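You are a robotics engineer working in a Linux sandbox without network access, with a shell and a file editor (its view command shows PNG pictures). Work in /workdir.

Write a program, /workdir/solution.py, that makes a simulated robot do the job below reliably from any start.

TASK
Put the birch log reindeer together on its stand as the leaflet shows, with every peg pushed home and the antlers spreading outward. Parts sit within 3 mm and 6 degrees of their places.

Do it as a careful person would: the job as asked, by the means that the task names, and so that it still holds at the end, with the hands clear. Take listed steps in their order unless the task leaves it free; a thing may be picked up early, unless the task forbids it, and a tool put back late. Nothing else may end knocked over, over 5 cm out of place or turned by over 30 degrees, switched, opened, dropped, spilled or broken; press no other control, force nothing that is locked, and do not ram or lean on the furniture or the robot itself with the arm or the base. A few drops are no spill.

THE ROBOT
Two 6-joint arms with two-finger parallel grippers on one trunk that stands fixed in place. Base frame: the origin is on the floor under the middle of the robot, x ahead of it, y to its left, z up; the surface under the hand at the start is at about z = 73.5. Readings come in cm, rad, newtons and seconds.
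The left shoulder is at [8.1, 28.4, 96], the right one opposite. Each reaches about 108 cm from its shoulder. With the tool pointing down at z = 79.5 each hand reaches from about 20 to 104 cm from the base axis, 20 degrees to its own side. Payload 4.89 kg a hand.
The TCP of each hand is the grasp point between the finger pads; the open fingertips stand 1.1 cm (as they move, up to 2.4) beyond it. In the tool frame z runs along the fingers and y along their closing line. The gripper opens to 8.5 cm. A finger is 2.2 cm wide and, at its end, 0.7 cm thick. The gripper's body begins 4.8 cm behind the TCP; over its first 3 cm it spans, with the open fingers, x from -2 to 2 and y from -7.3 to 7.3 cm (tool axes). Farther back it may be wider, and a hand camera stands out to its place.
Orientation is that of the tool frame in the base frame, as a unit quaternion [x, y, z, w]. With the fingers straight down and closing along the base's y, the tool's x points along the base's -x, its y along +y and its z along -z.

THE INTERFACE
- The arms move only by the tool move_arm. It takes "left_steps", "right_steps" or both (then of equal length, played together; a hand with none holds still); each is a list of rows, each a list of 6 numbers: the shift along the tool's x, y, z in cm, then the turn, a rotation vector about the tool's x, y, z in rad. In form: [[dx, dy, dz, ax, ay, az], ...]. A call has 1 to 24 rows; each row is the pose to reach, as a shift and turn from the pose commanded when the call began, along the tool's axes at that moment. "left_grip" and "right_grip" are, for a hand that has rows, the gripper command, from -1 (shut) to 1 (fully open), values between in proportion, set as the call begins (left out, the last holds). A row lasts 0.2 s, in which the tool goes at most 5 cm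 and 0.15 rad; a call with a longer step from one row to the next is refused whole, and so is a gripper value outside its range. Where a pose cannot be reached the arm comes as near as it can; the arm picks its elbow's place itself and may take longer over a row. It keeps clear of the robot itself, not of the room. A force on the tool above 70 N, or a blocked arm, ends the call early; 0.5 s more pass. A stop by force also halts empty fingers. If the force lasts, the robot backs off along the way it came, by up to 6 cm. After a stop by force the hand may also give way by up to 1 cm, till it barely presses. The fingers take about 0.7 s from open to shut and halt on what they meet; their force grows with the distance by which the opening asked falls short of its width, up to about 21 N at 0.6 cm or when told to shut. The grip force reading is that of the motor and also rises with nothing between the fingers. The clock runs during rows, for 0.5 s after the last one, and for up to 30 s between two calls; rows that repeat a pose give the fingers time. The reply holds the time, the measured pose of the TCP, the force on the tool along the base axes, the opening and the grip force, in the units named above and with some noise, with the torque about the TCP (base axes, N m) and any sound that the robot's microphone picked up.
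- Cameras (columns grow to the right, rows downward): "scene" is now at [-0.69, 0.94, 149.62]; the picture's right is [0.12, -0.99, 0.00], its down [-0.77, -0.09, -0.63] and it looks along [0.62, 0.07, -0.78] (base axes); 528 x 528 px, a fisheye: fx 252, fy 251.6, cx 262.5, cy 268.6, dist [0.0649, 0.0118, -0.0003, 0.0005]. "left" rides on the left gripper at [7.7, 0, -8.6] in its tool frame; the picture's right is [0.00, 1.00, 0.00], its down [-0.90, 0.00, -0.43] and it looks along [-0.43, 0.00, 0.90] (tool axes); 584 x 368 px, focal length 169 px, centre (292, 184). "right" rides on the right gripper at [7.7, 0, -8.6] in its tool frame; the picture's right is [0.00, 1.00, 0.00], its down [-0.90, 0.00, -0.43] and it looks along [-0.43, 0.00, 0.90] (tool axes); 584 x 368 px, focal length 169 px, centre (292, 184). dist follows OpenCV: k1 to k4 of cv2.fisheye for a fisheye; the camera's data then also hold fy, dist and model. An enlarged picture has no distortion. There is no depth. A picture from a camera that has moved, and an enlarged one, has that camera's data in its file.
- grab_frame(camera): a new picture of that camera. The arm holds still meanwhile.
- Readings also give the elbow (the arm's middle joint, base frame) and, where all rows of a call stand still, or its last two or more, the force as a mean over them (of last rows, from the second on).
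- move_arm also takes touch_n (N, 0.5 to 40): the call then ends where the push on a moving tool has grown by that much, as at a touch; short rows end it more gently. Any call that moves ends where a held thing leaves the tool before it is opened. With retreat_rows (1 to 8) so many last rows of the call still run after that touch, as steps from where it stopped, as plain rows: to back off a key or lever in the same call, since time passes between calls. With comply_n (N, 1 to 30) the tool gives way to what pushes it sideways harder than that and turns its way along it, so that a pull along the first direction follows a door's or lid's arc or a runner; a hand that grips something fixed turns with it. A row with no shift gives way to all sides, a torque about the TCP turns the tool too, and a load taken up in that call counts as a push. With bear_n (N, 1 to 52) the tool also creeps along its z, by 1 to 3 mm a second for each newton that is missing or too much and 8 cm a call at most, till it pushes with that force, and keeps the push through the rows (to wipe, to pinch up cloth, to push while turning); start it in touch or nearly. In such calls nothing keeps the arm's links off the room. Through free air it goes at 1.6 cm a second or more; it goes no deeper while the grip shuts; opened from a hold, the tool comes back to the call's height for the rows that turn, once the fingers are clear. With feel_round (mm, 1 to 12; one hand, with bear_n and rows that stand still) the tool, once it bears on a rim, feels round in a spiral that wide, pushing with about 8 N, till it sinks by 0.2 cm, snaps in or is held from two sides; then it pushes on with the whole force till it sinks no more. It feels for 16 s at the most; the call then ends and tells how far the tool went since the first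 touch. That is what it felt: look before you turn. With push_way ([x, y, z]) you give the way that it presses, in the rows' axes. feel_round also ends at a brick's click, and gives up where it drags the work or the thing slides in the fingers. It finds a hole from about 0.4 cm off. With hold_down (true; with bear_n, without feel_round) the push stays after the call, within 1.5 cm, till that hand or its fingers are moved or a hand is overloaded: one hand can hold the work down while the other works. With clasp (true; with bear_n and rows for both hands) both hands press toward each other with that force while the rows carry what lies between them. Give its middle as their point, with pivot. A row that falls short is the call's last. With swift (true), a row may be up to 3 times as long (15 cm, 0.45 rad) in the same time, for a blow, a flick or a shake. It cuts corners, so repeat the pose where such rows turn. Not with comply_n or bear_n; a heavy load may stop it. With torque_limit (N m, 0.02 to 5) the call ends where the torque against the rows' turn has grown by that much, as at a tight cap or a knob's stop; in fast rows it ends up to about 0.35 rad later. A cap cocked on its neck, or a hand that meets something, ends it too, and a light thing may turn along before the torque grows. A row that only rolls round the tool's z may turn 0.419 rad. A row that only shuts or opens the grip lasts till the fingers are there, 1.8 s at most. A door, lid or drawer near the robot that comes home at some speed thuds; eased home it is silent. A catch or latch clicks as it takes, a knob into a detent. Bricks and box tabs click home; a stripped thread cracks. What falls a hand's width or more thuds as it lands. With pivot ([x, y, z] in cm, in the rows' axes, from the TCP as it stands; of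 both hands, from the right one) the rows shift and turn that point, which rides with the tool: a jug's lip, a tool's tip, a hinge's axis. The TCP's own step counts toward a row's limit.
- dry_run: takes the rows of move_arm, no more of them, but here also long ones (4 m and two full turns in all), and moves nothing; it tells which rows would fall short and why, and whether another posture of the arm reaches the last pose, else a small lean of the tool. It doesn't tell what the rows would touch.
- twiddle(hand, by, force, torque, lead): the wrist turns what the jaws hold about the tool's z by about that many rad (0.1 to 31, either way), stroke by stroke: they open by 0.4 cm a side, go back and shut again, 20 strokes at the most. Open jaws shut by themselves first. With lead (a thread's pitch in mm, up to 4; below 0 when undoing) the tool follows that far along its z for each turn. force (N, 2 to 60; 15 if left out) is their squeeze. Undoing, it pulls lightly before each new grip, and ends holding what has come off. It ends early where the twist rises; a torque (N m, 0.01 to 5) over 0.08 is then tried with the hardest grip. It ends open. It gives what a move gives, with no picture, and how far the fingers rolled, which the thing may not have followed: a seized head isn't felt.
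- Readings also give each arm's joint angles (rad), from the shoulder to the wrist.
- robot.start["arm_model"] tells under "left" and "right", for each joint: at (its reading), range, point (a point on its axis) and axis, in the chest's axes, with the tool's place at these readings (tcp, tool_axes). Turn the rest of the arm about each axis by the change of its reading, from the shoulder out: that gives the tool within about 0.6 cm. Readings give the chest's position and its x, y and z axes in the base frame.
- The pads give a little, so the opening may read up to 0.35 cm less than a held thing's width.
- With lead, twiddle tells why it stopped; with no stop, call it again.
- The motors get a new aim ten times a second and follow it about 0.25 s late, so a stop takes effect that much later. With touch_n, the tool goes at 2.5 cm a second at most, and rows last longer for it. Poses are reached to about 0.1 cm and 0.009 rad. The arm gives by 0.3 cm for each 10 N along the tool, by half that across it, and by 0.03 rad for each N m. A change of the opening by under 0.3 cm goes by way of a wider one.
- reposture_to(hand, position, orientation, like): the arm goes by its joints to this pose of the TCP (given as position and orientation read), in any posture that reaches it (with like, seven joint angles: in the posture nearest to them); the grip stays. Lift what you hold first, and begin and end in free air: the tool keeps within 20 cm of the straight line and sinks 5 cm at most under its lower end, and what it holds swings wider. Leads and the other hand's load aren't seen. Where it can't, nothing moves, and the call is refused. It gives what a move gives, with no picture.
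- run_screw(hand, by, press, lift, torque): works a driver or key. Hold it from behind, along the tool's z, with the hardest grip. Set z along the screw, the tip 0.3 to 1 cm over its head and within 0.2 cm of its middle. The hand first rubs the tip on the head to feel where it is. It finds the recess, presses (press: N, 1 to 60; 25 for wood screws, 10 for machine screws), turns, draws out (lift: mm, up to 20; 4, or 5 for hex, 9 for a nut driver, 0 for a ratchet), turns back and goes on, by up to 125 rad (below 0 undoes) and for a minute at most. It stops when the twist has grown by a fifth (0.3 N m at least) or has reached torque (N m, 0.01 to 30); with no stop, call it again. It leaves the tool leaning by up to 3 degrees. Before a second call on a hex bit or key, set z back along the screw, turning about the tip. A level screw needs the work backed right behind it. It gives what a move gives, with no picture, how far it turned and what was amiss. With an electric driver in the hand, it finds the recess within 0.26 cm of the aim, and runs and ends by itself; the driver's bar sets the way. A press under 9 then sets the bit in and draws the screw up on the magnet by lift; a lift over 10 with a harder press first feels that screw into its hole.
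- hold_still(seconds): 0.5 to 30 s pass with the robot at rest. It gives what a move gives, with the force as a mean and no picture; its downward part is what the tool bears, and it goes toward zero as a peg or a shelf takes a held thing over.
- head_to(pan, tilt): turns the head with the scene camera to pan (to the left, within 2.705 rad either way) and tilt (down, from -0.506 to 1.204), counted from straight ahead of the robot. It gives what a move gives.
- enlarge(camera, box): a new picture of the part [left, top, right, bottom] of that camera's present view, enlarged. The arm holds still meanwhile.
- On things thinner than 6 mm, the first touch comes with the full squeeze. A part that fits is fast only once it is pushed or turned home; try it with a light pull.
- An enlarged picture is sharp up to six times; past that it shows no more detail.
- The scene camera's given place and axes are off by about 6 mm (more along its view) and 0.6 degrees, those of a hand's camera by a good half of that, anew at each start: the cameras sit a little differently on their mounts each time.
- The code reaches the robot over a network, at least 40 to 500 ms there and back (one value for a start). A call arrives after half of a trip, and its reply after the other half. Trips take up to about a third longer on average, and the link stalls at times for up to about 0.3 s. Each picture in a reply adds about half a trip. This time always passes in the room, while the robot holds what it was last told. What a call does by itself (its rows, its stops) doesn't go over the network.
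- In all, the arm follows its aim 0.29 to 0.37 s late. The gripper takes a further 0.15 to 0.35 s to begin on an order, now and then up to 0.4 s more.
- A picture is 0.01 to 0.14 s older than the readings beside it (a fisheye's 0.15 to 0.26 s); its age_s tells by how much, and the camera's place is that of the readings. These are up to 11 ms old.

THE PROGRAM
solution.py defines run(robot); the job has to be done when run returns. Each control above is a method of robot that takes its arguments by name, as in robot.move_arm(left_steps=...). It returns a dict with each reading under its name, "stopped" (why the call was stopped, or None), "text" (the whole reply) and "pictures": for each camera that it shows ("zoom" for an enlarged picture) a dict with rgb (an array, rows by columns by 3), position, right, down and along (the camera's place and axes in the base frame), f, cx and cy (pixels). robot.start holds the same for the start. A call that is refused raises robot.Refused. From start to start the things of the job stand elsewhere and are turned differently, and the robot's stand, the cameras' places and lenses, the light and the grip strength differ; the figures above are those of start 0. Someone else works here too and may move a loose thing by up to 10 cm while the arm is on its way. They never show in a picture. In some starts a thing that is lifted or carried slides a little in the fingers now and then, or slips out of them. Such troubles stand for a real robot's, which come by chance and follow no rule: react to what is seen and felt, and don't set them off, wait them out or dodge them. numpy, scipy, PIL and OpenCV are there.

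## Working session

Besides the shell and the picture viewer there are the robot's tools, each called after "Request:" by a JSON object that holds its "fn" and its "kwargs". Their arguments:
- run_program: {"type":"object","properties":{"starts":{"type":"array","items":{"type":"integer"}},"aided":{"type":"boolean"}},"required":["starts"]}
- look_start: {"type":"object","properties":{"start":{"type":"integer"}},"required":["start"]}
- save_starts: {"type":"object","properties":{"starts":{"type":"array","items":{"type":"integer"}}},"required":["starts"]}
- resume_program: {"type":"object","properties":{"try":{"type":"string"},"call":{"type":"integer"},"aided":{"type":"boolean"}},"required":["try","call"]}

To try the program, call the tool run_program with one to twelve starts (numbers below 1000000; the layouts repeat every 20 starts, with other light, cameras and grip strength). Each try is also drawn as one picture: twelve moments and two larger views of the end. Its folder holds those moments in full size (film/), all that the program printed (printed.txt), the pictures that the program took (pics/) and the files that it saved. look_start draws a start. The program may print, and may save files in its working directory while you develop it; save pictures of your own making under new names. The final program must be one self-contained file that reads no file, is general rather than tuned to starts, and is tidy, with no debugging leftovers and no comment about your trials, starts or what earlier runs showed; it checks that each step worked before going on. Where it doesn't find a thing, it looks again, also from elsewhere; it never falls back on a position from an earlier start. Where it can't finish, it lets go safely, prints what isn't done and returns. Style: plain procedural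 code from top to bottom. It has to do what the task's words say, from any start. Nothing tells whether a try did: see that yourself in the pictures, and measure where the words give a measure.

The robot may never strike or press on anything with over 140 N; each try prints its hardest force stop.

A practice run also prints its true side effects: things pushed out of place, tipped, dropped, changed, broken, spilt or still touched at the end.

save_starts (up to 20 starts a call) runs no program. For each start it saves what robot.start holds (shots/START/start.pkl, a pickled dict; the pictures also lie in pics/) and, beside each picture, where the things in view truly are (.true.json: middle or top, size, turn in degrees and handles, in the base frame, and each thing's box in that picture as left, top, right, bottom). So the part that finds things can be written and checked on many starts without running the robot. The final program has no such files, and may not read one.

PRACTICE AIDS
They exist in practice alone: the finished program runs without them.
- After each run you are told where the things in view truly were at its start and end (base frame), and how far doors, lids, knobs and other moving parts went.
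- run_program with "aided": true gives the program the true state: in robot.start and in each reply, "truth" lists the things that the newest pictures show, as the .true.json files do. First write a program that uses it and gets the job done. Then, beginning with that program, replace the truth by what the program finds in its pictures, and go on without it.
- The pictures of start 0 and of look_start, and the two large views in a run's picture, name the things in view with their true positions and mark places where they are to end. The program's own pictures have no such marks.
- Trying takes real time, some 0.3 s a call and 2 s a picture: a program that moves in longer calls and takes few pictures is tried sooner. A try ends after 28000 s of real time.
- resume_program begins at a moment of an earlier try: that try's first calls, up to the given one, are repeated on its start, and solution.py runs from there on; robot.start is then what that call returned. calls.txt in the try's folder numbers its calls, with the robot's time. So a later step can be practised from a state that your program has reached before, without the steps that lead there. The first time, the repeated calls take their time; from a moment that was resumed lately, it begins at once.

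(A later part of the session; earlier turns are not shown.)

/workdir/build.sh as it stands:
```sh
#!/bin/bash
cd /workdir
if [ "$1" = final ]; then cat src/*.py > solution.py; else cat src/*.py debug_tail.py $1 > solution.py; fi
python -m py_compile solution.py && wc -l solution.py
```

```bash
cd /workdir && cat src/40_arms.py
```

```text
# ---------------------------------------------------------------- the arms

HANDS = ("left", "right")
OTHER = {"left": "right", "right": "left"}
SIDE = {"left": 1, "right": -1}
WIDEST = 8.5
CAMERA_PLACE = np.array([7.7, 0.0, -8.7])
CAMERA_AXES = turn(y=-25.56) @ turn(z=90)
TRAVEL_ROOM = 1.7
CLOSE_ROOM = 0.6
LINK_ROOM = 7.0
UPPER_ARM = shape([turned_wood((9.5, -9), (9.5, 45), sides=12)], spacing=3)
ROOM_AHEAD, ROOM_BESIDE = 43.0, 65.0  # from the stand to the walls
ROOM_BEHIND = 67.0  # from the stand to the shelf behind the right arm


class Trouble(Exception):
    """A step has not worked."""


def call(job, control, **arguments):
    """Calls a control of the robot and keeps the newest readings."""
    try:
        reply = getattr(job.robot, control)(**arguments)
    except job.robot.Refused as refusal:
        raise Trouble(f"{control} was refused: {refusal}") from refusal
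    if "left_position" in reply:
        job.reading = reply
    return reply


def tool_pose(job, hand):
    pose = shift(*job.reading[hand + "_position"])
    pose[:3, :3] = Rotation.from_quat(job.reading[hand + "_orientation"]).as_matrix()
    return pose


def opening(job, hand):
    return job.reading[hand + "_gripper_width"]


def lean(pose):
    """How far a tool is from pointing straight down."""
    return np.degrees(np.arccos(np.clip(-pose[..., 2, 2], -1, 1)))


def fingertip(width):
    """How far the fingertips stand beyond the TCP at an opening."""
    return np.sqrt(5.7 ** 2 - (width / 2 - 0.55) ** 2) - 3.23


def gripper_shape(job, width):
    """The hand with its camera and wrist at an opening."""
    width = round(float(np.clip(width, 0, WIDEST)), 1)
    if width not in job.grippers:
        half, tip = width / 2, fingertip(width)
        finger = [box((-1.1, 1.1), (half, half + 0.72), (tip - 3.9, tip)),
                  box((-0.9, 0.9), (half + 0.7, half + 1.5), (tip - 4.2, tip - 0.7)),
                  np.vstack([box((-1.95, 1.95), (half + 0.1, half + 1.7), [tip - 3.9]),
                             box((-1.95, 1.95), (0.6, min(half + 4.5, 7.3)), (tip - 7.3, -8.0))])]
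        hand = [box((-2, 2), (-3, 3), (-8, -4.8)), turned_wood((5.4, -7.7), (5.4, -22), sides=12),
                box((3.5, 9.8), (-2.2, 2.2), (-13, -7.9))]
        job.grippers[width] = shape(finger + [piece * [1, -1, 1] for piece in finger] + hand, spacing=0.2)
    return job.grippers[width]


def body_of(job, name):
    """A thing where it was last seen, as a body (shape, pose)."""
    return job.kinds[name].form, job.poses[name]


def things(job, *left_out):
    return [body_of(job, name) for name in job.poses if name not in left_out]


def hand_bodies(job, hand, pose=None):
    """A hand and what it holds, where it is or at a pose."""
    pose = tool_pose(job, hand) if pose is None else pose
    bodies = [(gripper_shape(job, opening(job, hand)), pose)]
    if job.held and job.held.hand == hand:
        bodies.append((job.kinds[job.held.name].form, pose @ job.held.pose))
    return bodies


def room_to_walls(job, points):
    """How far points keep from the walls and the furniture around the table."""
    if "board" not in job.poses:
        return np.inf
    right, ahead, _ = apply(inverse(job.poses["board"]), points).T
    return np.min([ROOM_AHEAD - ahead, ROOM_BESIDE - np.abs(right), np.maximum(ROOM_BEHIND + ahead, -right)])


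def room(job, movers, bodies):
    """The least gap between bodies that move and the others, the table and the walls included."""
    corners = np.vstack([apply(pose, form["corners"]) for form, pose in movers])
    most = min(TRAVEL_ROOM + 0.3, corners[:, 2].min() - TABLE_HEIGHT, room_to_walls(job, corners))
    return room_between(movers, bodies, most)


def read_arm(start, hand):
    """An arm's joints in the base frame."""
    model = start["arm_model"][hand]
    chest = shift(*start["chest position"])
    chest[:3, :3] = np.transpose(start["chest axes"])
    tool = shift(*model["tcp"])
    tool[:3, :3] = Rotation.from_matrix(np.transpose(model["tool_axes"])).as_matrix()
    return SimpleNamespace(at=np.array(model["at"]), limits=np.array(model["range"]), tool=chest @ tool,
                           points=apply(chest, model["point"]), axes=unit(np.array(model["axis"])) @ chest[:3, :3].T)


def arm_posture(arm, joints):
    """The tool's pose and each joint's point and axis at these joint angles."""
    motion, points, axes = np.eye(4), [], []
    for point, axis, angle in zip(arm.points, arm.axes, joints - arm.at):
        points.append(apply(motion, point))
        axes.append(motion[:3, :3] @ axis)
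        step = turn(*np.degrees(angle * axis))
        motion = motion @ placed_at(step, point - step[:3, :3] @ point)
    return motion @ arm.tool, np.array(points), np.array(axes)


def upper_arm(job, hand):
    """The link from a shoulder to its elbow, as a body (shape, pose)."""
    points = arm_posture(job.arms[hand], np.array(job.reading[hand + "_joint angles"]))[1]
    return UPPER_ARM, shift(*points[1]) @ righting(UP, points[3] - points[0])


def joints_for(arm, joints, target):
    """The joint angles next to the given ones that put the tool at a pose, or None."""
    for _ in range(25):
        tool, points, axes = arm_posture(arm, joints)
        miss = change_between(tool, target) * [1, 1, 1, 30, 30, 30]
        if np.linalg.norm(miss) < 0.2:
            return joints
        jacobian = np.c_[np.cross(axes, tool[:3, 3] - points), 30 * axes].T
        step = jacobian.T @ np.linalg.solve(jacobian @ jacobian.T + 2 * np.eye(6), miss)
        joints = joints + step / max(1.0, np.abs(step).max() / 0.4)
    return None


def link_points(arm, joints):
    """Points along the forearm and the wrist."""
    _, points, axes = arm_posture(arm, joints)
    corners = [points[3], points[4], points[5], points[5] + axes[5] * ((points[6] - points[5]) @ axes[5])]
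    return np.vstack([np.linspace(a, b, 6) for a, b in zip(corners, corners[1:])])


def link_room(job, links, bodies):
    """How far the middle of an arm's links keeps from bodies, the table and the walls, up to what is needed."""
    gaps = [room_for_points(apply(inverse(pose), links), form, LINK_ROOM) for form, pose in bodies]
    return min(LINK_ROOM, links[:, 2].min() - TABLE_HEIGHT - 2, room_to_walls(job, links), *gaps)


def room_lacking(job, arm, joints, bodies):
    """The shares of room that a posture lacks at its links, its joints' limits and the wrist's dead point."""
    moving = arm.limits[:, 1] > arm.limits[:, 0]
    to_limits = np.minimum(joints - arm.limits[:, 0], arm.limits[:, 1] - joints)[moving].min()
    axes = arm_posture(arm, joints)[2]
    to_dead_point = np.cross(axes[4], axes[6]) @ axes[5] * np.sign(np.cross(arm.axes[4], arm.axes[6]) @ arm.axes[5])
    shares = [link_room(job, link_points(arm, joints), bodies) / LINK_ROOM, to_limits / 0.1, to_dead_point / 0.35]
    return 1 - np.minimum(shares, 1)


def posture_for(arm, target):
    """The joint angles that put the tool at a pose with elbow and wrist bent as at the start, or None."""
    upright = placed_at(righting(target[:3, 2], -UP) @ target, target[:3, 3] - 14 * (target[:3, 2] + UP))
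    joints = joints_for(arm, arm.at, upright)
    joints = None if joints is None else joints_for(arm, joints, target)
    return None if joints is None else np.r_[joints[:-1], (joints[-1] + np.pi) % (2 * np.pi) - np.pi]


def in_reach(job, hand, pose, bodies):
    """Whether an arm can hold its tool at a pose, and has not been stopped on its way to one like it."""
    for barred in job.barred:
        distance, twist = apart(pose @ spins(2), barred)
        if distance.min() < 1.5 and twist.min() < 10:
            return False
    joints = posture_for(job.arms[hand], pose)
    return joints is not None and not room_lacking(job, job.arms[hand], joints, bodies).any()


def leg_of_way(start, end, step, twist, via=()):
    """Poses from one to another, at most a step (cm) and a twist (rad) apart, turned on the way like other poses."""
    turns = Rotation.from_matrix(np.array([start, *via, end])[:, :3, :3])
    angles = np.r_[0, np.cumsum((turns[1:] * turns[:-1].inv()).magnitude() + 1e-6)]
    way = end[:3, 3] - start[:3, 3]
    count = int(np.ceil(max(1.5 * np.linalg.norm(way) / step, angles[-1] / twist)))
    parts = np.arange(1, count + 1) / count
    poses = np.tile(np.eye(4), (count, 1, 1))
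    poses[:, :3, :3] = Slerp(angles / angles[-1], turns)(parts).as_matrix()
    poses[:, :3, 3] = start[:3, 3] + np.outer(parts ** 2 * (3 - 2 * parts), way)
    return list(poses)


def way_is_free(job, hand, legs):
    """Whether a hand, its load and its arm pass all things along legs (start, end, turns, room needed)."""
    arm, joints = job.arms[hand], np.array(job.reading[hand + "_joint angles"])
    bodies = things(job) + hand_bodies(job, OTHER[hand])
    lacking = room_lacking(job, arm, joints, bodies)
    allowed = lacking + 0.1 * (lacking > 0)
    for start, end, via, needed in legs:
        for pose in leg_of_way(start, end, 2.0, 0.15, via):
            joints = joints_for(arm, joints, pose)
            if joints is None or np.any(room_lacking(job, arm, joints, bodies) > allowed):
                return False
            if room(job, hand_bodies(job, hand, pose), bodies) < needed:
                return False
    return True


def robot_agrees(job, hand, poses):
    """Whether the robot itself expects to reach these poses one after another."""
    rows = [np.zeros(6)]
    for i in np.unique(np.linspace(0, len(poses) - 1, 12).round().astype(int)):
        row = as_row(inverse(tool_pose(job, hand)) @ poses[i])
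        if np.linalg.norm(row[3:] - rows[-1][3:]) > np.pi:
            row[3:] -= 2 * np.pi * unit(row[3:])
        rows.append(row)
    return "fall short" not in call(job, "dry_run", **{hand + "_steps": np.array(rows[1:]).tolist()})["text"]


def ways_out(job, hand, pose, bodies, needed):
    """Poses next to a hand's pose, this one first, to which it can slide and from which it can rise freely."""
    backs = [pose @ shift(z=-back) for back in (0, 6, 12) if not back or lean(pose) > 20]
    for out in backs + [shift(*side) @ pose for radius in (3, 7) for side in ring(radius, sides=8)]:
        steps = leg_of_way(pose, out, 2.0, 1.0) + [shift(z=rise) @ out for rise in (1.5, 3, 5, 8, 12)]
        if all(room(job, hand_bodies(job, hand, step), bodies) >= needed for step in steps):
            yield out


def find_way(job, hand, target, onward=None):
    """Poses that take a hand to a target clear of all things, straight or over the top, level or sloping; or None."""
    arm, start, joints = job.arms[hand], tool_pose(job, hand), np.array(job.reading[hand + "_joint angles"])
    bodies = things(job) + hand_bodies(job, OTHER[hand])
    leaving, arriving = (min(CLOSE_ROOM, room(job, hand_bodies(job, hand, pose), bodies) - 0.1)
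                         for pose in (start, target))
    posture = posture_for(arm, target)
    if arriving < 0.1 or posture is None:
        return None
    near = apart(start, target)[0] < 3 and np.abs(posture - joints).max() < 0.4
    via = [] if near else [arm_posture(arm, each)[0] for each in np.linspace(joints, posture, 6)[1:-1]]
    ways = [[(start, target, via, min(leaving, arriving) if near else TRAVEL_ROOM)]]
    outs, befores = (list(islice(ways_out(job, hand, pose, bodies, needed), 2 if lean(pose) > 20 else 1)) or [pose]
                     for pose, needed in ((start, leaving), (target, arriving)))
    for level, rise, out, before in product((True, False), (0, 4, 9, 15, 24), outs, befores):
        higher = max(out[2, 3], before[2, 3])
        up, over = (shift(z=rise + level * (higher - pose[2, 3])) @ pose for pose in (out, before))
        ways.append([(start, out, [], leaving), (out, up, [], leaving), (up, over, via, TRAVEL_ROOM),
                     (over, before, [], arriving), (before, target, [], arriving)])
    for legs in ways:
        legs = [leg for leg in legs if not np.allclose(*leg[:2])] or legs
        if way_is_free(job, hand, legs):
            poses = [pose for a, b, turns, _ in legs for pose in leg_of_way(a, b, 4.5, 0.14, turns)]
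            if near and onward is None or robot_agrees(job, hand, poses + ([] if onward is None else [onward])):
                return poses
            break
    return None


def follow(job, hand, poses, **options):
    """Moves a hand through poses; gives the reason if it was stopped on the way."""
    poses = [tool_pose(job, hand)] + poses
    for first in range(0, len(poses) - 1, 20):
        rows = [as_row(inverse(poses[first]) @ pose).tolist() for pose in poses[first + 1:first + 21]]
        stopped = call(job, "move_arm", **{hand + "_steps": rows}, **options)["stopped"]
        if stopped:
            return stopped
    return None


def slide(job, hand, target, step=1.0, **options):
    """Moves a hand straight to a pose near by; gives the reason if it was stopped."""
    poses = leg_of_way(tool_pose(job, hand), target, step, 0.08)
    return follow(job, hand, poses, **options)


def set_opening(job, hand, width):
    """Opens or shuts the fingers where the hand stands."""
    if width == 0 or abs(opening(job, hand) - width) > 0.15:
        grip = float(np.clip(2 * width / WIDEST - 1, -1, 1))
        call(job, "move_arm", **{hand + "_steps": [[0.0] * 6], hand + "_grip": grip})


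def check_hold(job):
    """Makes sure that the part in hand has neither left the fingers nor slid till they hold it by a thinner end."""
    held = job.held
    width = opening(job, held.hand)
    if width < 0.3:
        job.held = None
        job.fallen.add(held.name)
        raise Trouble(f"the {held.name} has left the fingers")
    if width < held.width - 0.45:
        form, fingers = job.kinds[held.name].form, [(gripper_shape(job, width + 0.3), np.eye(4))]
        down = unit(tool_pose(job, held.hand)[2, :3] * [-1, 0, -1])
        slid = (shift(*way * down) @ held.pose for way in np.arange(0, 6, 0.2))
        held.pose = next((pose for pose in slid if room_between(fingers, [(form, pose)]) > 0), held.pose)
        held.width = width
        raise Trouble(f"the {held.name} has slid in the fingers")


def take_way(job, hand, poses):
    stopped = follow(job, hand, poses)
    if job.held:
        check_hold(job)
    if stopped or apart(tool_pose(job, hand), poses[-1])[0] > 1.0:
        job.barred.append(poses[-1])
        raise Trouble(f"the {hand} hand did not get to its place: {stopped or 'it fell short'}")


def travel(job, hand, target):
    poses = find_way(job, hand, target)
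    if poses is None:
        raise Trouble(f"there is no free way for the {hand} hand")
    take_way(job, hand, poses)


def park(job, hand):
    """Takes a hand up and out to its own side, out of the other's way and the head camera's sight."""
    out = max(32, 40 + SIDE[hand] * job.poses["board"][1, 3]) if "board" in job.poses else 32
    place = shift(46, SIDE[hand] * out, 109) @ DOWN
    if apart(tool_pose(job, hand), place)[0] > 2:
        travel(job, hand, place)


def withdraw(job):
    """Lifts both hands off the work and parks them; one that is held up at first goes after the other."""
    for hand in HANDS * 2:
        lifted = shift(z=4) @ tool_pose(job, hand)
        before, after = (room(job, hand_bodies(job, hand, pose), things(job)) for pose in (None, lifted))
        if lifted[2, 3] < TABLE_HEIGHT + 15 and after >= min(before, 0.5):
            slide(job, hand, lifted, touch_n=10)
    for hand in HANDS:
        with suppress(Trouble):
            park(job, hand)
    for hand in HANDS:
        park(job, hand)
```

```bash
cd /workdir && cat src/60_handling.py
```

```text
# ---------------------------------------------------------------- where the parts are and belong


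def planned_pose(job, name):
    """Where a thing stands in the finished reindeer."""
    if name == "stand":
        return job.poses["stand"]
    return planned_pose(job, job.steps[name].host) @ job.steps[name].seat


def seat_of(job, name):
    """Where a part belongs: on its host as last seen, and square with the stand."""
    step = job.steps[name]
    return placed_at(planned_pose(job, name), (job.poses[step.host] @ step.seat)[:3, 3])


def home_of(job, name):
    """A part's seat in the board's holders, if it has one."""
    home = job.steps[name].home
    return None if home is None else job.poses["board"] @ home


def seats_for(job, name):
    """The seats that a part can be in by now."""
    host = job.steps[name].host
    seats = [seat_of(job, name) if host == "stand" or host in job.mounted else None, home_of(job, name)]
    return [seat for seat in seats if seat is not None]


def is_in(job, name, seat):
    """Whether a part's peg is in a seat, however deep."""
    distance, twist = apart(most_like(job.poses[name], seat, job.kinds[name].alike), seat)
    return distance < job.kinds[name].peg and twist < 20


def seat_it_is_in(job, name):
    """The holder or the place on the reindeer that a part's peg is in, or None if it lies loose."""
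    return next((seat for seat in seats_for(job, name) if is_in(job, name, seat)), None)


def follow_stand(job):
    """Looks whether the stand is still in its place. If it has been moved, what is mounted has gone with it."""
    form, last = job.kinds["stand"].form, job.poses["stand"]
    views = views_of(job, "stand", [picture(job, "scene", around(job, "stand", last, 10))])
    guesses = slide_outlines(form, [last @ turn(z=angle) for angle in range(-30, 31, 5)], views[0], 12, 0.4, 3)
    pose, score = best_fit(form, [last] + guesses, views, ON_LEVEL, 0.5, SURE)
    distance, twist = apart(pose, last)
    if score < LIKELY or distance < 0.6 and twist < 4:
        return
    hand = nearer_hand(pose[:3, 3])
    if look_down_on(job, hand, pose[:3, 3], 26.0):
        pose, score = fit(form, pose, [picture(job, hand, around(job, "stand", pose, 2))], ON_LEVEL, 0.5)
        if score >= LIKELY:
            job.poses["stand"] = pose
            job.poses.update({name: planned_pose(job, name) for name in job.mounted})
        park(job, hand)


def find_loose_parts(job):
    """Looks with the head camera for the parts that are neither in a holder nor mounted."""
    for name in job.steps:
        if name not in job.mounted and (name not in job.poses or seat_it_is_in(job, name) is None):
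            for pose in seek_with(job, name, "scene", 4)[:1]:
                job.poses[name] = pose


def whereabouts(job, name):
    """Poses that a part may be in: as last seen and near there, in its seats, and wherever a camera finds it."""
    last = job.poses.pop(name, None)
    if last is not None:
        yield last
        yield from seek_with(job, name, nearer_hand(last[:3, 3]), 2)
    yield from seats_for(job, name)
    for enough in (LIKELY, FAINT):
        withdraw(job)
        yield from seek_with(job, name, "scene", 5, enough)[:3]
        for x, y in product((-10, 10, -30, 30), (-10, 8)):
            point = apply(job.poses["board"], [x, y, 0])
            park(job, OTHER[nearer_hand(point)])
            if look_down_on(job, nearer_hand(point), point, 26.0):
                yield from seek_with(job, name, nearer_hand(point), 3, enough)[:2]
        job.fallen.add(name)


def look_at(job, hand, name, distance, enough, earlier=None):
    """Measures a part from above, to agree with an earlier view; gives the view, or None if the part is not there."""
    last, middle = job.poses[name], apply(job.poses[name], job.kinds[name].middle)
    if not look_down_on(job, hand, middle, distance, name, earlier):
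        return None
    view = picture(job, hand, around(job, name, last, distance / 10))
    in_seat = ((0.4, 0.4, 0.4, 5, 5, 5), 0.4, SURE) if name in job.fallen else ((0.4, 0.4, 0, 2, 2, 2), 0.4, LIKELY)
    if seat_it_is_in(job, name) is not None and refit(job, name, [view], *in_seat):
        return view
    pose, score = recognise(job, name, view, middle)
    if earlier and score >= FAINT:
        pose, score = fit_in_depth(job, name, [(earlier, last), (view, pose)])
    if score < enough:
        return None
    job.poses[name] = pose
    return view


def still_there(job, hand, name, earlier):
    """Measures a part anew from where a hand is now; tells whether nothing speaks against an earlier view."""
    form, view = job.kinds[name].form, picture(job, hand, around(job, name, job.poses[name], 1.0))
    new, = views_of(job, name, [view])
    if share_in_sight(form, job.poses[name], new) < 0.25:
        return True
    spread = (0.3, 0.3, 0.3, 5, 5, 5) if name in job.fallen else (0.3, 0.3, 0.1, 3, 3, 5)
    return refit(job, name, [earlier, view], spread, 0.15) and \
        fit(form, job.poses[name], [new], (0.05, 0.05, 0, 0, 0, 1), 0.05)[1] >= LIKELY


def loose_neighbours(job, name):
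    """The loose parts that lie near enough to a part to be in the hand's way."""
    loose = [other for other in job.steps if other in job.poses and other != name and seat_it_is_in(job, other) is None]
    return [other for other in loose if room_between([body_of(job, name)], [body_of(job, other)], 9) < 9]


def close_in_on(job, name):
    """Finds a part and measures it and its neighbours from close by, a fallen one first from afar; gives the view."""
    for pose in whereabouts(job, name):
        job.poses[name], hand = pose, nearer_hand(pose[:3, 3])
        park(job, OTHER[hand])
        if name in job.fallen:
            from_afar = look_at(job, hand, name, 22.0, FAINT)
            view = from_afar and look_at(job, hand, name, 11.0, LIKELY, from_afar)
        else:
            view = look_at(job, hand, name, 11.0, SURE)
        if not view:
            del job.poses[name]
            continue
        for other in loose_neighbours(job, name):
            refit(job, other, [picture(job, hand, around(job, other, job.poses[other], 2.0))], ON_LEVEL, 0.5, SURE)
        return view
    raise Trouble(f"the {name} is nowhere to be seen")


# ---------------------------------------------------------------- taking a part


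def free_opening(job, pose, width, gaps, bodies, needed):
    """The widest opening with which the fingers come to a pose and go from it clear of the bodies, or None."""
    if room(job, [(gripper_shape(job, width), pose)], bodies) < needed:
        return None
    for gap in gaps:
        hand = gripper_shape(job, width + 2 * gap)
        if all(room(job, [(hand, pose @ shift(z=-back))], bodies) >= needed for back in (0, 1, 2, 3.5, 5)):
            return min(width + 2 * gap, WIDEST)
    return None


def grasps_on(job, name, pose):
    """The ways to take a part in a pose with the fingertips off the floor: tool poses in its frame, widths, costs."""
    grasps, widths, depths, costs = job.kinds[name].grasps
    tools = pose @ grasps
    across, closing, along, height = tools[:, 2].T
    lowest = height + depths * along - 1.1 * np.abs(across) - (widths / 2 + 0.72) * np.abs(closing)
    floor, = floor_under(job, name, apply(pose, [job.kinds[name].middle]))
    short = np.maximum(floor + 0.13 - lowest, 0) / np.maximum(-along, 0.1)
    keep = (lean(tools) < 77) & (np.abs(closing) < 0.75) & (short < depths)
    grasps = grasps.copy()
    grasps[:, :3, 3] += grasps[:, :3, 2] * (depths - short - fingertip(widths))[:, None]
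    return grasps[keep], widths[keep], (costs + 0.3 * short)[keep]


def awkwardness(hand, tools, model=DOWN):
    """The costs of tool poses: for leaning, above all toward the robot or the hand's own side, and for turning."""
    backward = np.maximum(-tools[..., 0, 2], 0) + np.maximum(SIDE[hand] * tools[..., 1, 2], 0)
    return np.where(lean(tools) < 95, (lean(tools) / 20) ** 2 + 4 * backward + apart(tools, model)[1] / 200, np.inf)


def can_end(job, hand, tool, width, bodies, needed):
    """Whether a hand can let go at a pose and get away from it."""
    return free_opening(job, tool, width, (0.3,), bodies, needed) is not None and \
        all(in_reach(job, hand, pose, bodies) for pose in (tool, shift(z=4) @ tool @ shift(z=-6)))


def plans_for(job, hand, name, pose, ends, end_costs=0.0, patience=250):
    """Ways for a hand to take a part from a pose to one of several others, the best first."""
    form, others = job.kinds[name].form, things(job, name)
    grasps, widths, costs = grasps_on(job, name, pose)
    starts, endings = pose @ grasps, ends @ grasps[:, None]
    costs = (costs + awkwardness(hand, starts, tool_pose(job, hand)))[:, None] + awkwardness(hand, endings) + end_costs
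    costs[(endings @ shift(z=-8))[..., 2, 3] < job.poses["board"][2, 3] + 3] = np.inf
    order = np.argsort(costs, axis=None)[:np.isfinite(costs).sum()]
    for needed in (0.3, 0.1):
        openings, endable = {}, {}
        for i, j in zip(*np.unravel_index(order, costs.shape)):
            key = (widths[i], *endings[i, j, :3].round(1).ravel())
            if len(openings) + len(endable) > patience:
                break
            if not endable.get(key, True):
                continue
            if i not in openings:
                wide = free_opening(job, shift(z=needed - 0.1) @ starts[i], widths[i], (1.1, 0.7, 0.35), others, needed)
                fits = wide and room_between([(gripper_shape(job, widths[i] + 0.5), starts[i])], [(form, pose)]) > 0
                openings[i] = wide if fits and in_reach(job, hand, starts[i], others) else None
            if openings[i] and key not in endable:
                endable[key] = can_end(job, hand, endings[i, j], widths[i], others, needed)
            if openings[i] and endable[key]:
                yield SimpleNamespace(hand=hand, grasp=grasps[i], width=widths[i], wide=openings[i], end=ends[j],
                                      cost=costs[i, j])
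                openings[i] = None


def approach(job, name, ends, end_costs=0.0):
    """Brings a hand before a grasp with which a part can go to one of some poses. Gives the plan, or None."""
    pose = job.poses[name]
    nearer = nearer_hand(pose[:3, 3])
    for hand in (nearer, OTHER[nearer]):
        for plan in islice(plans_for(job, hand, name, pose, ends, end_costs), 10):
            park(job, OTHER[hand])
            set_opening(job, hand, plan.wide)
            poses = find_way(job, hand, pose @ plan.grasp @ shift(z=-5), pose @ plan.grasp)
            if poses:
                take_way(job, hand, poses)
                return plan
    return None


def pick(job, name, plan, view):
    """Takes a part from before its grasp and lifts it clear."""
    hand = plan.hand
    if not still_there(job, hand, name, view):
        raise Trouble(f"the {name} has moved")
    stopped = slide(job, hand, job.poses[name] @ plan.grasp, touch_n=5)
    if stopped and apart(tool_pose(job, hand), job.poses[name] @ plan.grasp)[0] < 0.35:
        stopped = slide(job, hand, tool_pose(job, hand) @ shift(z=-0.15))
    if stopped or not still_there(job, hand, name, view):
        job.barred.append(job.poses[name] @ plan.grasp)
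        slide(job, hand, tool_pose(job, hand) @ shift(z=-5))
        raise Trouble(f"the fingers did not get round the {name}: {stopped or 'it has moved'}")
    holder = seat_it_is_in(job, name)
    set_opening(job, hand, 0)
    if abs(opening(job, hand) - plan.width + 0.1) > 0.35:
        set_opening(job, hand, plan.wide)
        slide(job, hand, tool_pose(job, hand) @ shift(z=-5))
        raise Trouble(f"the fingers did not close on the {name} as they should")
    job.held = SimpleNamespace(hand=hand, name=name, width=plan.width, pose=inverse(plan.grasp))
    del job.poses[name]
    if holder is not None:
        slide(job, hand, shift(*holder[:3, 2] * (job.kinds[name].peg + HOVER)) @ tool_pose(job, hand), 0.5, touch_n=10)
    headroom = room(job, hand_bodies(job, hand, shift(z=2.3) @ tool_pose(job, hand)), things(job)) > CLOSE_ROOM
    slide(job, hand, shift(z=2.3 if headroom else 0.7) @ tool_pose(job, hand), touch_n=10)
    check_hold(job)


# ---------------------------------------------------------------- putting a part in or down

IN_HAND = (0.4, 0.1, 0.5, 3, 8, 3)
FLAT_IN_HAND = (0.4, 0, 0.5, 0, 8, 0)
HOVER = 1.3
HOME = 0.14


def held_pose(job):
    return tool_pose(job, job.held.hand) @ job.held.pose


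def measure_held(job, views):
    """Measures how the part sits in the fingers, from views of its own hand's camera and the other's."""
    held = job.held
    form = job.kinds[held.name].form
    carried = [dict(view, carrier=views[0]["tool"]) for view in views_of(job, held.name, views)]
    spread = FLAT_IN_HAND if held.width < 0.7 else IN_HAND
    pose, score = fit(form, held.pose, carried, spread)
    if score < SURE or apart(pose, held.pose)[0] > 0.3:
        slips = [shift(x, 0, z) @ shift(z=1) @ turn(y=pitch) @ shift(z=-1) @ held.pose
                 for x, pitch, z in product((0, -0.7, 0.7), (0, -15, 15), (0, 0.7, 1.4, 2.1))]
        pose, score = best_fit(form, [pose] + slips, carried, spread, 0.4, CLEAR + 0.05)
    if score < LIKELY - 0.05:
        raise Trouble(f"the {held.name} cannot be made out in the fingers")
    held.pose = pose


def measure_host(job, host, views, pushed=None):
    """Measures a mounted part within its play; a push from the side may have tipped it further. Tells if it is seen."""
    planned = planned_pose(job, host)
    if host == "stand":
        guesses, spread = [planned], (0.15, 0.15, 0, 0, 0, 0)
    elif pushed is None:
        guesses, spread = [planned, job.poses[host]], (0.15, 0.15, 0, 1, 1, 3)
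    else:
        guesses = [shift(*give * (pushed + 0.2 * UP)) @ planned for give in np.arange(0, 1.1, 0.25)]
        spread = (0.15, 0.15, 0.1, 3, 3, 3)
    pose, score = best_fit(job.kinds[host].form, guesses, views_of(job, host, views), spread, 0.2)
    if score >= FAINT:
        job.poses[host] = pose
    return score >= FAINT


def carry_to(job, ends, offset):
    """Carries the held part to an offset from the handiest of some poses, and tells which of them that is."""
    held = job.held
    tools = ends @ inverse(held.pose)
    costs = awkwardness(held.hand, tools)
    handy = (i for needed in (0.3, 0.1, -0.1) for i in np.argsort(costs)[:np.isfinite(costs).sum()]
             if can_end(job, held.hand, tools[i], held.width, things(job), needed))
    for i in islice(handy, 12):
        poses = find_way(job, held.hand, shift(*offset) @ tools[i], tools[i])
        if poses:
            take_way(job, held.hand, poses)
            return i
    raise Trouble(f"there is no way to carry the {held.name} to its place")


def settle_at(job, hand, target):
    """Moves a hand to a pose near by, and again while the arm's play leaves it beside that pose."""
    for _ in range(4):
        if slide(job, hand, target, 0.4, touch_n=3) or apart(tool_pose(job, hand), target)[0] < 0.055:
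            return


# An aim holds the seat that the held part is to go into, the host that the seat is on, and which of the part's
# alike poses is meant.


def tool_over(job, aim, height, beside=np.eye(4)):
    """The tool pose that holds the part at a height over its seat."""
    return aim.seat @ shift(z=height) @ beside @ aim.alike @ inverse(job.held.pose)


def gap_left(job, aim):
    """How far the held part still is from being home."""
    return (inverse(aim.seat) @ held_pose(job) @ inverse(aim.alike))[2, 3]


def sight_joint(job, aim, at_part=True, at_host=True):
    """Measures the held part and its host, which has some play, with both hand cameras."""
    held = job.held
    points = np.vstack([around(job, held.name, held_pose(job) @ inverse(aim.alike), 0.6),
                        apply(aim.seat, box((-2, 2), (-2, 2), (-2, 0)))])
    views = [picture(job, camera, points) for camera in (held.hand, OTHER[held.hand])]
    check_hold(job)
    if at_part:
        measure_held(job, views)
    if at_host and aim.host:
        if not measure_host(job, aim.host, views, None if aim.seat[2, 2] > 0.5 else -aim.seat[:3, 2]):
            raise Trouble(f"the {aim.host} is not where it was")
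        aim.seat = seat_of(job, held.name)


def push_to(job, aim, gap, force):
    """Pushes the held part straight on till a gap is left or a force is felt."""
    start, way = tool_pose(job, job.held.hand), np.arange(0.1, max(gap_left(job, aim) - gap, 0.1) + 0.05, 0.1)
    follow(job, job.held.hand, [shift(*-aim.seat[:3, 2] * depth) @ start for depth in way], touch_n=force)


def push_down(job, aim):
    """A peg that catches on the rim is lifted and set on a little differently; one that jams is straightened."""
    hand, sort = job.held.hand, job.kinds[job.held.name]
    for offset, twist in zip([(0, 0, 0)] * 3 + list(ring(0.08, sides=4)), cycle((0, 1, -1))):
        if gap_left(job, aim) > sort.peg - 0.3:
            beside = shift(*offset) @ turn(z=twist * np.degrees(0.14 / sort.form["radius"]))
            settle_at(job, hand, tool_over(job, aim, sort.peg + 0.25, beside))
        else:
            settle_at(job, hand, tool_over(job, aim, gap_left(job, aim)))
        push_to(job, aim, -0.3, 6.0)
        sight_joint(job, aim, at_host=False)
        if gap_left(job, aim) < HOME:
            return


def push_sideways(job, aim):
    """Such a push tips the reindeer before it is felt, so it goes by sight and a little at a time."""
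    peg = job.kinds[job.held.name].peg
    settle_at(job, job.held.hand, tool_over(job, aim, peg + 0.2))
    for stage in (peg - 0.4, 0.45, -0.1, -0.15):
        push_to(job, aim, stage, 2.0)
        sight_joint(job, aim, at_part=stage > 0.5)
        if not 0.08 < gap_left(job, aim) < max(stage, 0.15) + 0.2:
            return


def push_home(job, seat, host=None):
    """Lines the held part up with a seat by sight and pushes it in; draws it back and tries anew if it catches."""
    hand, name, sort, outward = job.held.hand, job.held.name, job.kinds[job.held.name], seat[:3, 2]
    hover = sort.peg + HOVER
    handiest = carry_to(job, seat @ sort.alike, outward * (hover + 0.7))
    aim = SimpleNamespace(seat=seat, host=host, alike=sort.alike[handiest])
    own_hand, load = hand_bodies(job, hand)
    watched = [load] + ([body_of(job, host)] if host else [])
    watch(job, OTHER[hand], seat, watched, [own_hand], eye_of(job, hand))
    for _ in range(12):
        for _ in range(4):
            sight_joint(job, aim)
            distance, twist = apart(tool_pose(job, hand), tool_over(job, aim, hover))
            if distance < 0.9 and twist < 3:
                break
            travel(job, hand, tool_over(job, aim, hover))
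        if outward[2] > 0.5:
            push_down(job, aim)
        else:
            push_sideways(job, aim)
        if gap_left(job, aim) < HOME:
            return
        slide(job, hand, shift(*outward * (hover - gap_left(job, aim))) @ tool_pose(job, hand), 0.5)
        check_hold(job)
    raise Trouble(f"the {name} does not go in")


def let_go(job):
    """Opens the fingers as far as there is room and draws the hand back, first away from what is close beside them."""
    held, others = job.held, things(job)
    tool = tool_pose(job, held.hand)
    set_opening(job, held.hand, free_opening(job, tool, held.width, (0.8, 0.5), others, 0.1) or held.width + 0.6)
    job.poses[held.name], job.held = tool @ held.pose, None
    out = max((tool @ shift(x=aside) for aside in (0, -0.4, 0.4)),
              key=lambda pose: room_between(hand_bodies(job, held.hand, pose), others, 0.3))
    if not np.allclose(out, tool):
        slide(job, held.hand, out, touch_n=5)
    slide(job, held.hand, out @ shift(z=-5.5), touch_n=5)


def free_space(job, name, points):
    """How far points are from the nearest edge of any thing but one, seen from above."""
    edges = np.vstack([apply(pose, form["probes"]) for form, pose in things(job, name)])
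    return KDTree(edges[:, :2]).query(points[..., :2])[0]


def resting_places(job, name, pose):
    """Poses on a roomy spot of the board near a part: those in which it stays put, and turned as it is now."""
    sort, spots = job.kinds[name], apply(job.poses["board"], box(range(-36, 37, 3), range(-12, 7, 3), [0]))
    worth = free_space(job, name, spots).clip(max=12) - 0.08 * np.linalg.norm(spots - pose[:3, 3], axis=1)
    spot = spots[worth.argmax()]
    rests = sort.firm_rests + poses_on_floor(sort.form, sort.middle, sort.alike, [-pose[2, :3]])
    return np.array([shift(*spot) @ spin @ rest for rest in rests for spin in spins(8)])


def lower_and_let_go(job, most):
    """Lowers the held part till it touches down, and lets go."""
    job.fallen.add(job.held.name)
    slide(job, job.held.hand, shift(z=-most) @ tool_pose(job, job.held.hand), 0.4, touch_n=3)
    let_go(job)


def put_back(job):
    """Frees the hand: the part goes back into its holder if it has one, or else onto the board."""
    name, hand = job.held.name, job.held.hand
    try:
        if home_of(job, name) is not None:
            push_home(job, home_of(job, name))
            job.fallen.discard(name)
            return let_go(job)
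    except Trouble as trouble:
        print(f"The {name} does not go into its holder: {trouble}.")
    try:
        if job.held:
            park(job, OTHER[hand])
            carry_to(job, resting_places(job, name, held_pose(job)), 2.5 * UP)
    except Trouble as trouble:
        print(f"The {name} does not get to a free spot: {trouble}.")
    if job.held:
        lower_and_let_go(job, tool_pose(job, hand)[2, 3] - TABLE_HEIGHT)


def drag_clear(job, name):
    """Draws a part that the fingers cannot get round toward free space, with the shut fingertips pressed on its top."""
    sort, pose = job.kinds[name], job.poses[name]
    points, middle = apply(pose, sort.form["probes"]), apply(pose, sort.middle)
    ways = ring(1, sides=16)
    way = ways[np.argmax([sum(free_space(job, name, points + step * way).min() for step in (1, 2, 3)) for way in ways])]
    top = shift(*middle[:2] - 0.4 * way[:2], points[:, 2].max()) @ turn(z=np.degrees(np.arctan2(way[1], way[0])))
    hand, others = nearer_hand(middle), things(job, name)
    tools = [top @ turn(z=spin) @ DOWN @ shift(z=-fingertip(0)) for spin in (180, 0, 90, -90)]
    offers = [(i, shift(z=6) @ tool) for i, tool in enumerate(tools) if free_opening(job, tool, 0, [0.1], others, 0.1)]
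    park(job, OTHER[hand])
    set_opening(job, hand, 0)
    if not go_to_best(job, hand, offers, things(job)):
        raise Trouble(f"there is no way to take the {name}")
    job.fallen.add(name)
    if slide(job, hand, shift(z=middle[2] - top[2, 3] - 6) @ tool_pose(job, hand), 0.4, touch_n=2):
        slide(job, hand, shift(*2.6 * way) @ tool_pose(job, hand), 0.2, bear_n=3)
    slide(job, hand, shift(z=4) @ tool_pose(job, hand))


def turn_over(job, name, view):
    """Moves a part that lies badly: into its holder, or to a free spot and onto a handier side."""
    sort, home = job.kinds[name], home_of(job, name)
    plan = home is not None and not is_in(job, name, home) and approach(job, name, home @ sort.alike)
    if plan:
        pick(job, name, plan, view)
        return put_back(job)
    places, seats = resting_places(job, name, job.poses[name]), seat_of(job, name) @ sort.alike
    onward = [next(plans_for(job, nearer_hand(at[:3, 3]), name, at, seats, patience=12), None) for at in places]
    plan = approach(job, name, places, np.array([60.0 if each is None else each.cost for each in onward]))
    if not plan:
        return drag_clear(job, name)
    pick(job, name, plan, view)
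    carry_to(job, plan.end[None], 2.5 * UP)
    lower_and_let_go(job, 4.0)


def sits_right(job, name):
    """Whether both hand cameras, as they stand, show a part to be home on its host."""
    host, last = job.steps[name].host, job.poses[name]
    views = [picture(job, camera, around(job, name, seat_of(job, name), 1.5)) for camera in HANDS]
    if host in ("body", "head"):
        measure_host(job, host, views)
    job.poses[name] = seat = seat_of(job, name)
    play, sway = {"body": (0.1, 3), "head": (0.08, 3), "nose": (0.02, 0)}.get(name, (0.01, 3))
    if not refit(job, name, views, np.r_[play + 0.2 * np.abs(seat[:3, 2]), sway, sway, sway], 0.25):
        job.poses[name] = last
        return False
    distance, twist = apart(job.poses[name], seat)
    return distance < 0.2 + play and twist < 8
```

```bash
cd /workdir && grep -l "no free way" runs/03[3-9]*/printed.txt runs/04*/printed.txt; cat debug_tail.py; cat res.sh; cat lg; ./build.sh
```

```text
runs/046_start200/printed.txt


# ======== development only
import pickle as _pk, time as _tm, traceback as _tb
np.set_printoptions(precision=2, suppress=True, linewidth=200)
_D = dict(job=None, log=open("log.txt", "w"), n=0, views=[], fits=[], t0=_tm.time(), calls=0)
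def _log(*a):
    j = _D["job"]
    print("%6.1f %5.0f #%d" % (j.reading["t"] if j else 0, _tm.time() - _D["t0"], _D["calls"]), *a, file=_D["log"], flush=True)
def _p(T):
    if T is None: return None
    r = as_row(T); return np.r_[r[:3], np.degrees(r[3:])]
def _tp(T): return _p(placed_at(T @ inverse(DOWN), T[:3, 3]))
def _wrap(name, before=None, after=None):
    f = globals()[name]
    def g(*a, **k):
        if before: before(*a, **k)
        try: r = f(*a, **k)
        except Trouble as e:
            if not hasattr(e, "told"): _log("  !!", name, e)
            e.told = 1; raise
        if after: after(r, *a, **k)
        return r
    globals()[name] = g
def _after_call(r, job, control, **k):
    _D["calls"] += 1
    if _tm.time() - _D["t0"] > _D.get("cap", 4300): raise RuntimeError("time cap")
    if control == "move_arm":
        h = "left" if "left_steps" in k else "right"
        _log("   move", h, len(k[h + "_steps"]), {x: k[x] for x in k if "steps" not in x}, _tp(tool_pose(job, h)), "F", r[h + "_force"], "w", r[h + "_gripper_width"], "STOP " + str(r["stopped"]) if r["stopped"] else "", [l for l in r["text"].split("\n") if "sound" in l or "heard" in l or "short" in l] or "")
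    if control == "dry_run" and "fall short" in r["text"]: _log("   dry", r["text"][:260].replace("\n", " "))
    if "truth" in r: _D["truth"] = r["truth"]
def _after_picture(v, job, camera, points=None):
    v["id"] = len(_D["views"])
    _D["views"].append(dict({k: x for k, x in v.items() if k not in ("image", "hiders")}, cam=camera, jpg=cv2.imencode(".jpg", v["image"].clip(0, 255).astype(np.uint8), [cv2.IMWRITE_JPEG_QUALITY, 97])[1],
        hands=[(opening(job, h), tool_pose(job, h)) for h in HANDS], poses=dict(job.poses), truth=_D.pop("truth", None)))
    _log("   pic", v["id"], camera, "f", round(v["f"]))
def _name(form): return next((n for n, k in _D["job"].kinds.items() if k.form is form), "hole")
def _after_fit(r, form, guess, views, spread, slack=0.3):
    if _D.get("inner"): return
    _note(r, form, guess, views)
def _note(r, form, guess, views):
    n = _name(form)
    if n == "hole": return
    _D["fits"].append(dict(name=n, pose=r[0], guess=guess, score=r[1], views=[(v["id"], v["carrier"]) for v in views]))
    _log("   fit%d" % (len(_D["fits"]) - 1), n, [v["id"] for v in views], "%.2f" % r[1], _p(views[0]["carrier"] @ r[0]), "d", np.r_[change_between(guess, r[0])[:3], np.degrees(change_between(guess, r[0])[3:])])
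def _after_best(r, form, guesses, views, *a):
    _D["inner"] = False; _note(r, form, guesses[0], views)
def _after_depth(r, job, name, sightings):
    _D["inner"] = False; _log("depth", name, "%.2f" % r[1], [np.round(apart(r[0], p), 1).tolist() for _, p in sightings], "base %.0f" % angle_between(*[v["pose"][:3, 3] - r[0][:3, 3] for v, _ in sightings]))
_wrap("fit_in_depth", after=_after_depth)
def _found(v, job, name):
    f = job.kinds[name].form; mid = apply(job.poses[name], (f["corners"].min(0) + f["corners"].max(0)) / 2); word = job.steps[name].sort
    tr = next((t for t in ([t for t in v["truth"] or [] if word in t["name"].split()] for v in _D["views"][::-1]) if t), None)
    if tr and name in job.fallen:
        t = min(tr, key=lambda t: np.linalg.norm(mid - t["centre"])); _log("FOUND", name, mid, "off %.1f" % np.linalg.norm(mid - t["centre"]), "tilt %.0f/%.0f" % (angle_between(job.poses[name][:3, 2], UP), t["tilt"]))
_wrap("close_in_on", after=_found)
def _before_rec(*a, **k): _D["inner"] = True
def _after_rec(r, job, name, view, point, **k):
    _D["inner"] = False
    if r[0] is None: _log("   rec none", name, view["id"], point)
    else: _note(r, job.kinds[name].form, placed_at(r[0], point), [view])
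_wrap("recognise", before=_before_rec, after=_after_rec)
def _save(job, name):
    st = {k: getattr(job, k) for k in vars(job) if k not in ("robot", "reading", "settled", "kinds", "grippers", "steps")}
    st["cams"] = {c: dict(p, rgb=np.zeros(p["rgb"].shape[:2] + (0,), np.uint8)) for c, p in job.robot.start["pictures"].items()}
    _pk.dump(st, open("state_%d.pkl" % _D["calls"], "wb"))
_wrap("close_in_on", before=_save)
_wrap("square_head", before=lambda job: _save(job, ""))
def _tr(name):
    return [(t["centre"], t["yaw"], t["tilt"]) for t in (_D["views"][-1]["truth"] or []) if name in t["name"]]
_wrap("new_job", after=lambda r, robot: _D.update(job=r))
_wrap("call", after=_after_call)
_wrap("picture", after=_after_picture)
_wrap("fit", after=_after_fit)
_wrap("best_fit", before=lambda *a: _D.update(inner=True), after=_after_best)
_wrap("least_squares", after=lambda r, *a, **k: _log("calib", r.x * np.r_[[1, 1, 1, 57, 57, 57] * 2, 1, 1, 1, 57], "rms", r.fun[:-12].std().round(2), np.abs(r.fun[:-12]).reshape(-1, 8).max(1)))
for _n in ("mount", "pick", "push_home", "let_go", "seek", "seek_with", "watch", "park", "look_down_on", "close_in_on", "set_down", "put_back", "inspect", "turn_over", "recover", "withdraw", "drag_clear", "square_head", "follow_stand", "lower_and_let_go"):
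    if _n in globals(): _wrap(_n, before=(lambda n: lambda job, *a, **k: _log(n, *[x for x in a if isinstance(x, str)]))(_n))
_wrap("sits_right", after=lambda r, job, name: name in job.poses and _log("sits", name, r, _p(inverse(seat_of(job, name)) @ job.poses[name]), "plan", _p(inverse(planned_pose(job, name)) @ job.poses[name])))
_wrap("approach", after=lambda r, job, name, *a: _log("plan", name, r and "%s w%.2f open %.1f lean %.0f %.0f cost %.1f" % (r.hand, r.width, r.wide, lean(job.poses[name] @ r.grasp), lean(r.end @ r.grasp), r.cost)))
_DROP = {}
def _carry(job, ends, offset, _f=carry_to):
    rng = _D.setdefault("rng", np.random.default_rng(int(abs(job.robot.start["left_position"][0] * 1e3 + job.robot.start["right_position"][1] * 1e5))))
    name, done = job.held.name, _D.setdefault("dropped", [])
    if done.count(name) or rng.random() >= _DROP.get(job.steps[name].sort, 0): return _f(job, ends, offset)
    def dropping(job, hand, poses):
        k = int(rng.random() * len(poses))
        k = int(k * rng.random() ** _D.get("early", 0)); done.append(name)
        if k and follow(job, hand, poses[:k]): check_hold(job); raise Trouble("stopped")
        _log("FORCED DROP", name, k, len(poses))
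        follow(job, hand, poses[k:k + 5], **{hand + "_grip": min(1, 2 * (job.held.width + 1.2) / WIDEST - 1)})
        set_opening(job, hand, 0); check_hold(job)
    keep = take_way; globals()["take_way"] = dropping
    try: return _f(job, ends, offset)
    finally: globals()["take_way"] = keep
carry_to = _carry
_wrap("carry_to")
_run = run
def run(robot):
    if "_STATE" in globals():
        def resumed(job):
            st = _pk.loads(__import__("base64").b64decode(_STATE)); _D["calls"] = _CALL
            class R:
                start = dict(robot.start, pictures=st.pop("cams"))
                def __getattr__(s, k): return getattr(robot, k)
            vars(job).update(st); job.robot = R(); job.reading = robot.hold_still(seconds=0.5)
        globals().update(survey=resumed, read_arm=lambda *a: None)
    try: _run(robot)
    except Exception as e: print(e) if str(e) in ("stop", "time cap") else print(_tb.format_exc()[-900:])
    finally:
        _log("end"); _pk.dump(dict(views=_D["views"], fits=_D["fits"]), open("dbg.pkl", "wb"))
def _stop(r, job, name):
    if len(job.mounted) >= globals().get("_STOP", 99): raise RuntimeError("stop")
_wrap("tick_off", after=_stop)
#!/bin/bash
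cd /workdir
python -c "
import base64;print('_CALL=$2\n_STATE=',base64.b64encode(open('runs/$1/state_$2.pkl','rb').read()))" > /tmp/state.py
./build.sh /tmp/state.py
#!/bin/bash
# lg RUN [from-pattern] [all]
f=/workdir/runs/$1/log.txt
if [ -n "$3" ]; then g=' pic '; else g=' pic \| move \| park '; fi
sed -n "/${2:-.}/,\$p" $f | grep -v "$g" | sed 's/  */ /g; s/\[ /[/g; s/ \]/]/g' | cut -c1-200
2100 solution.py
```

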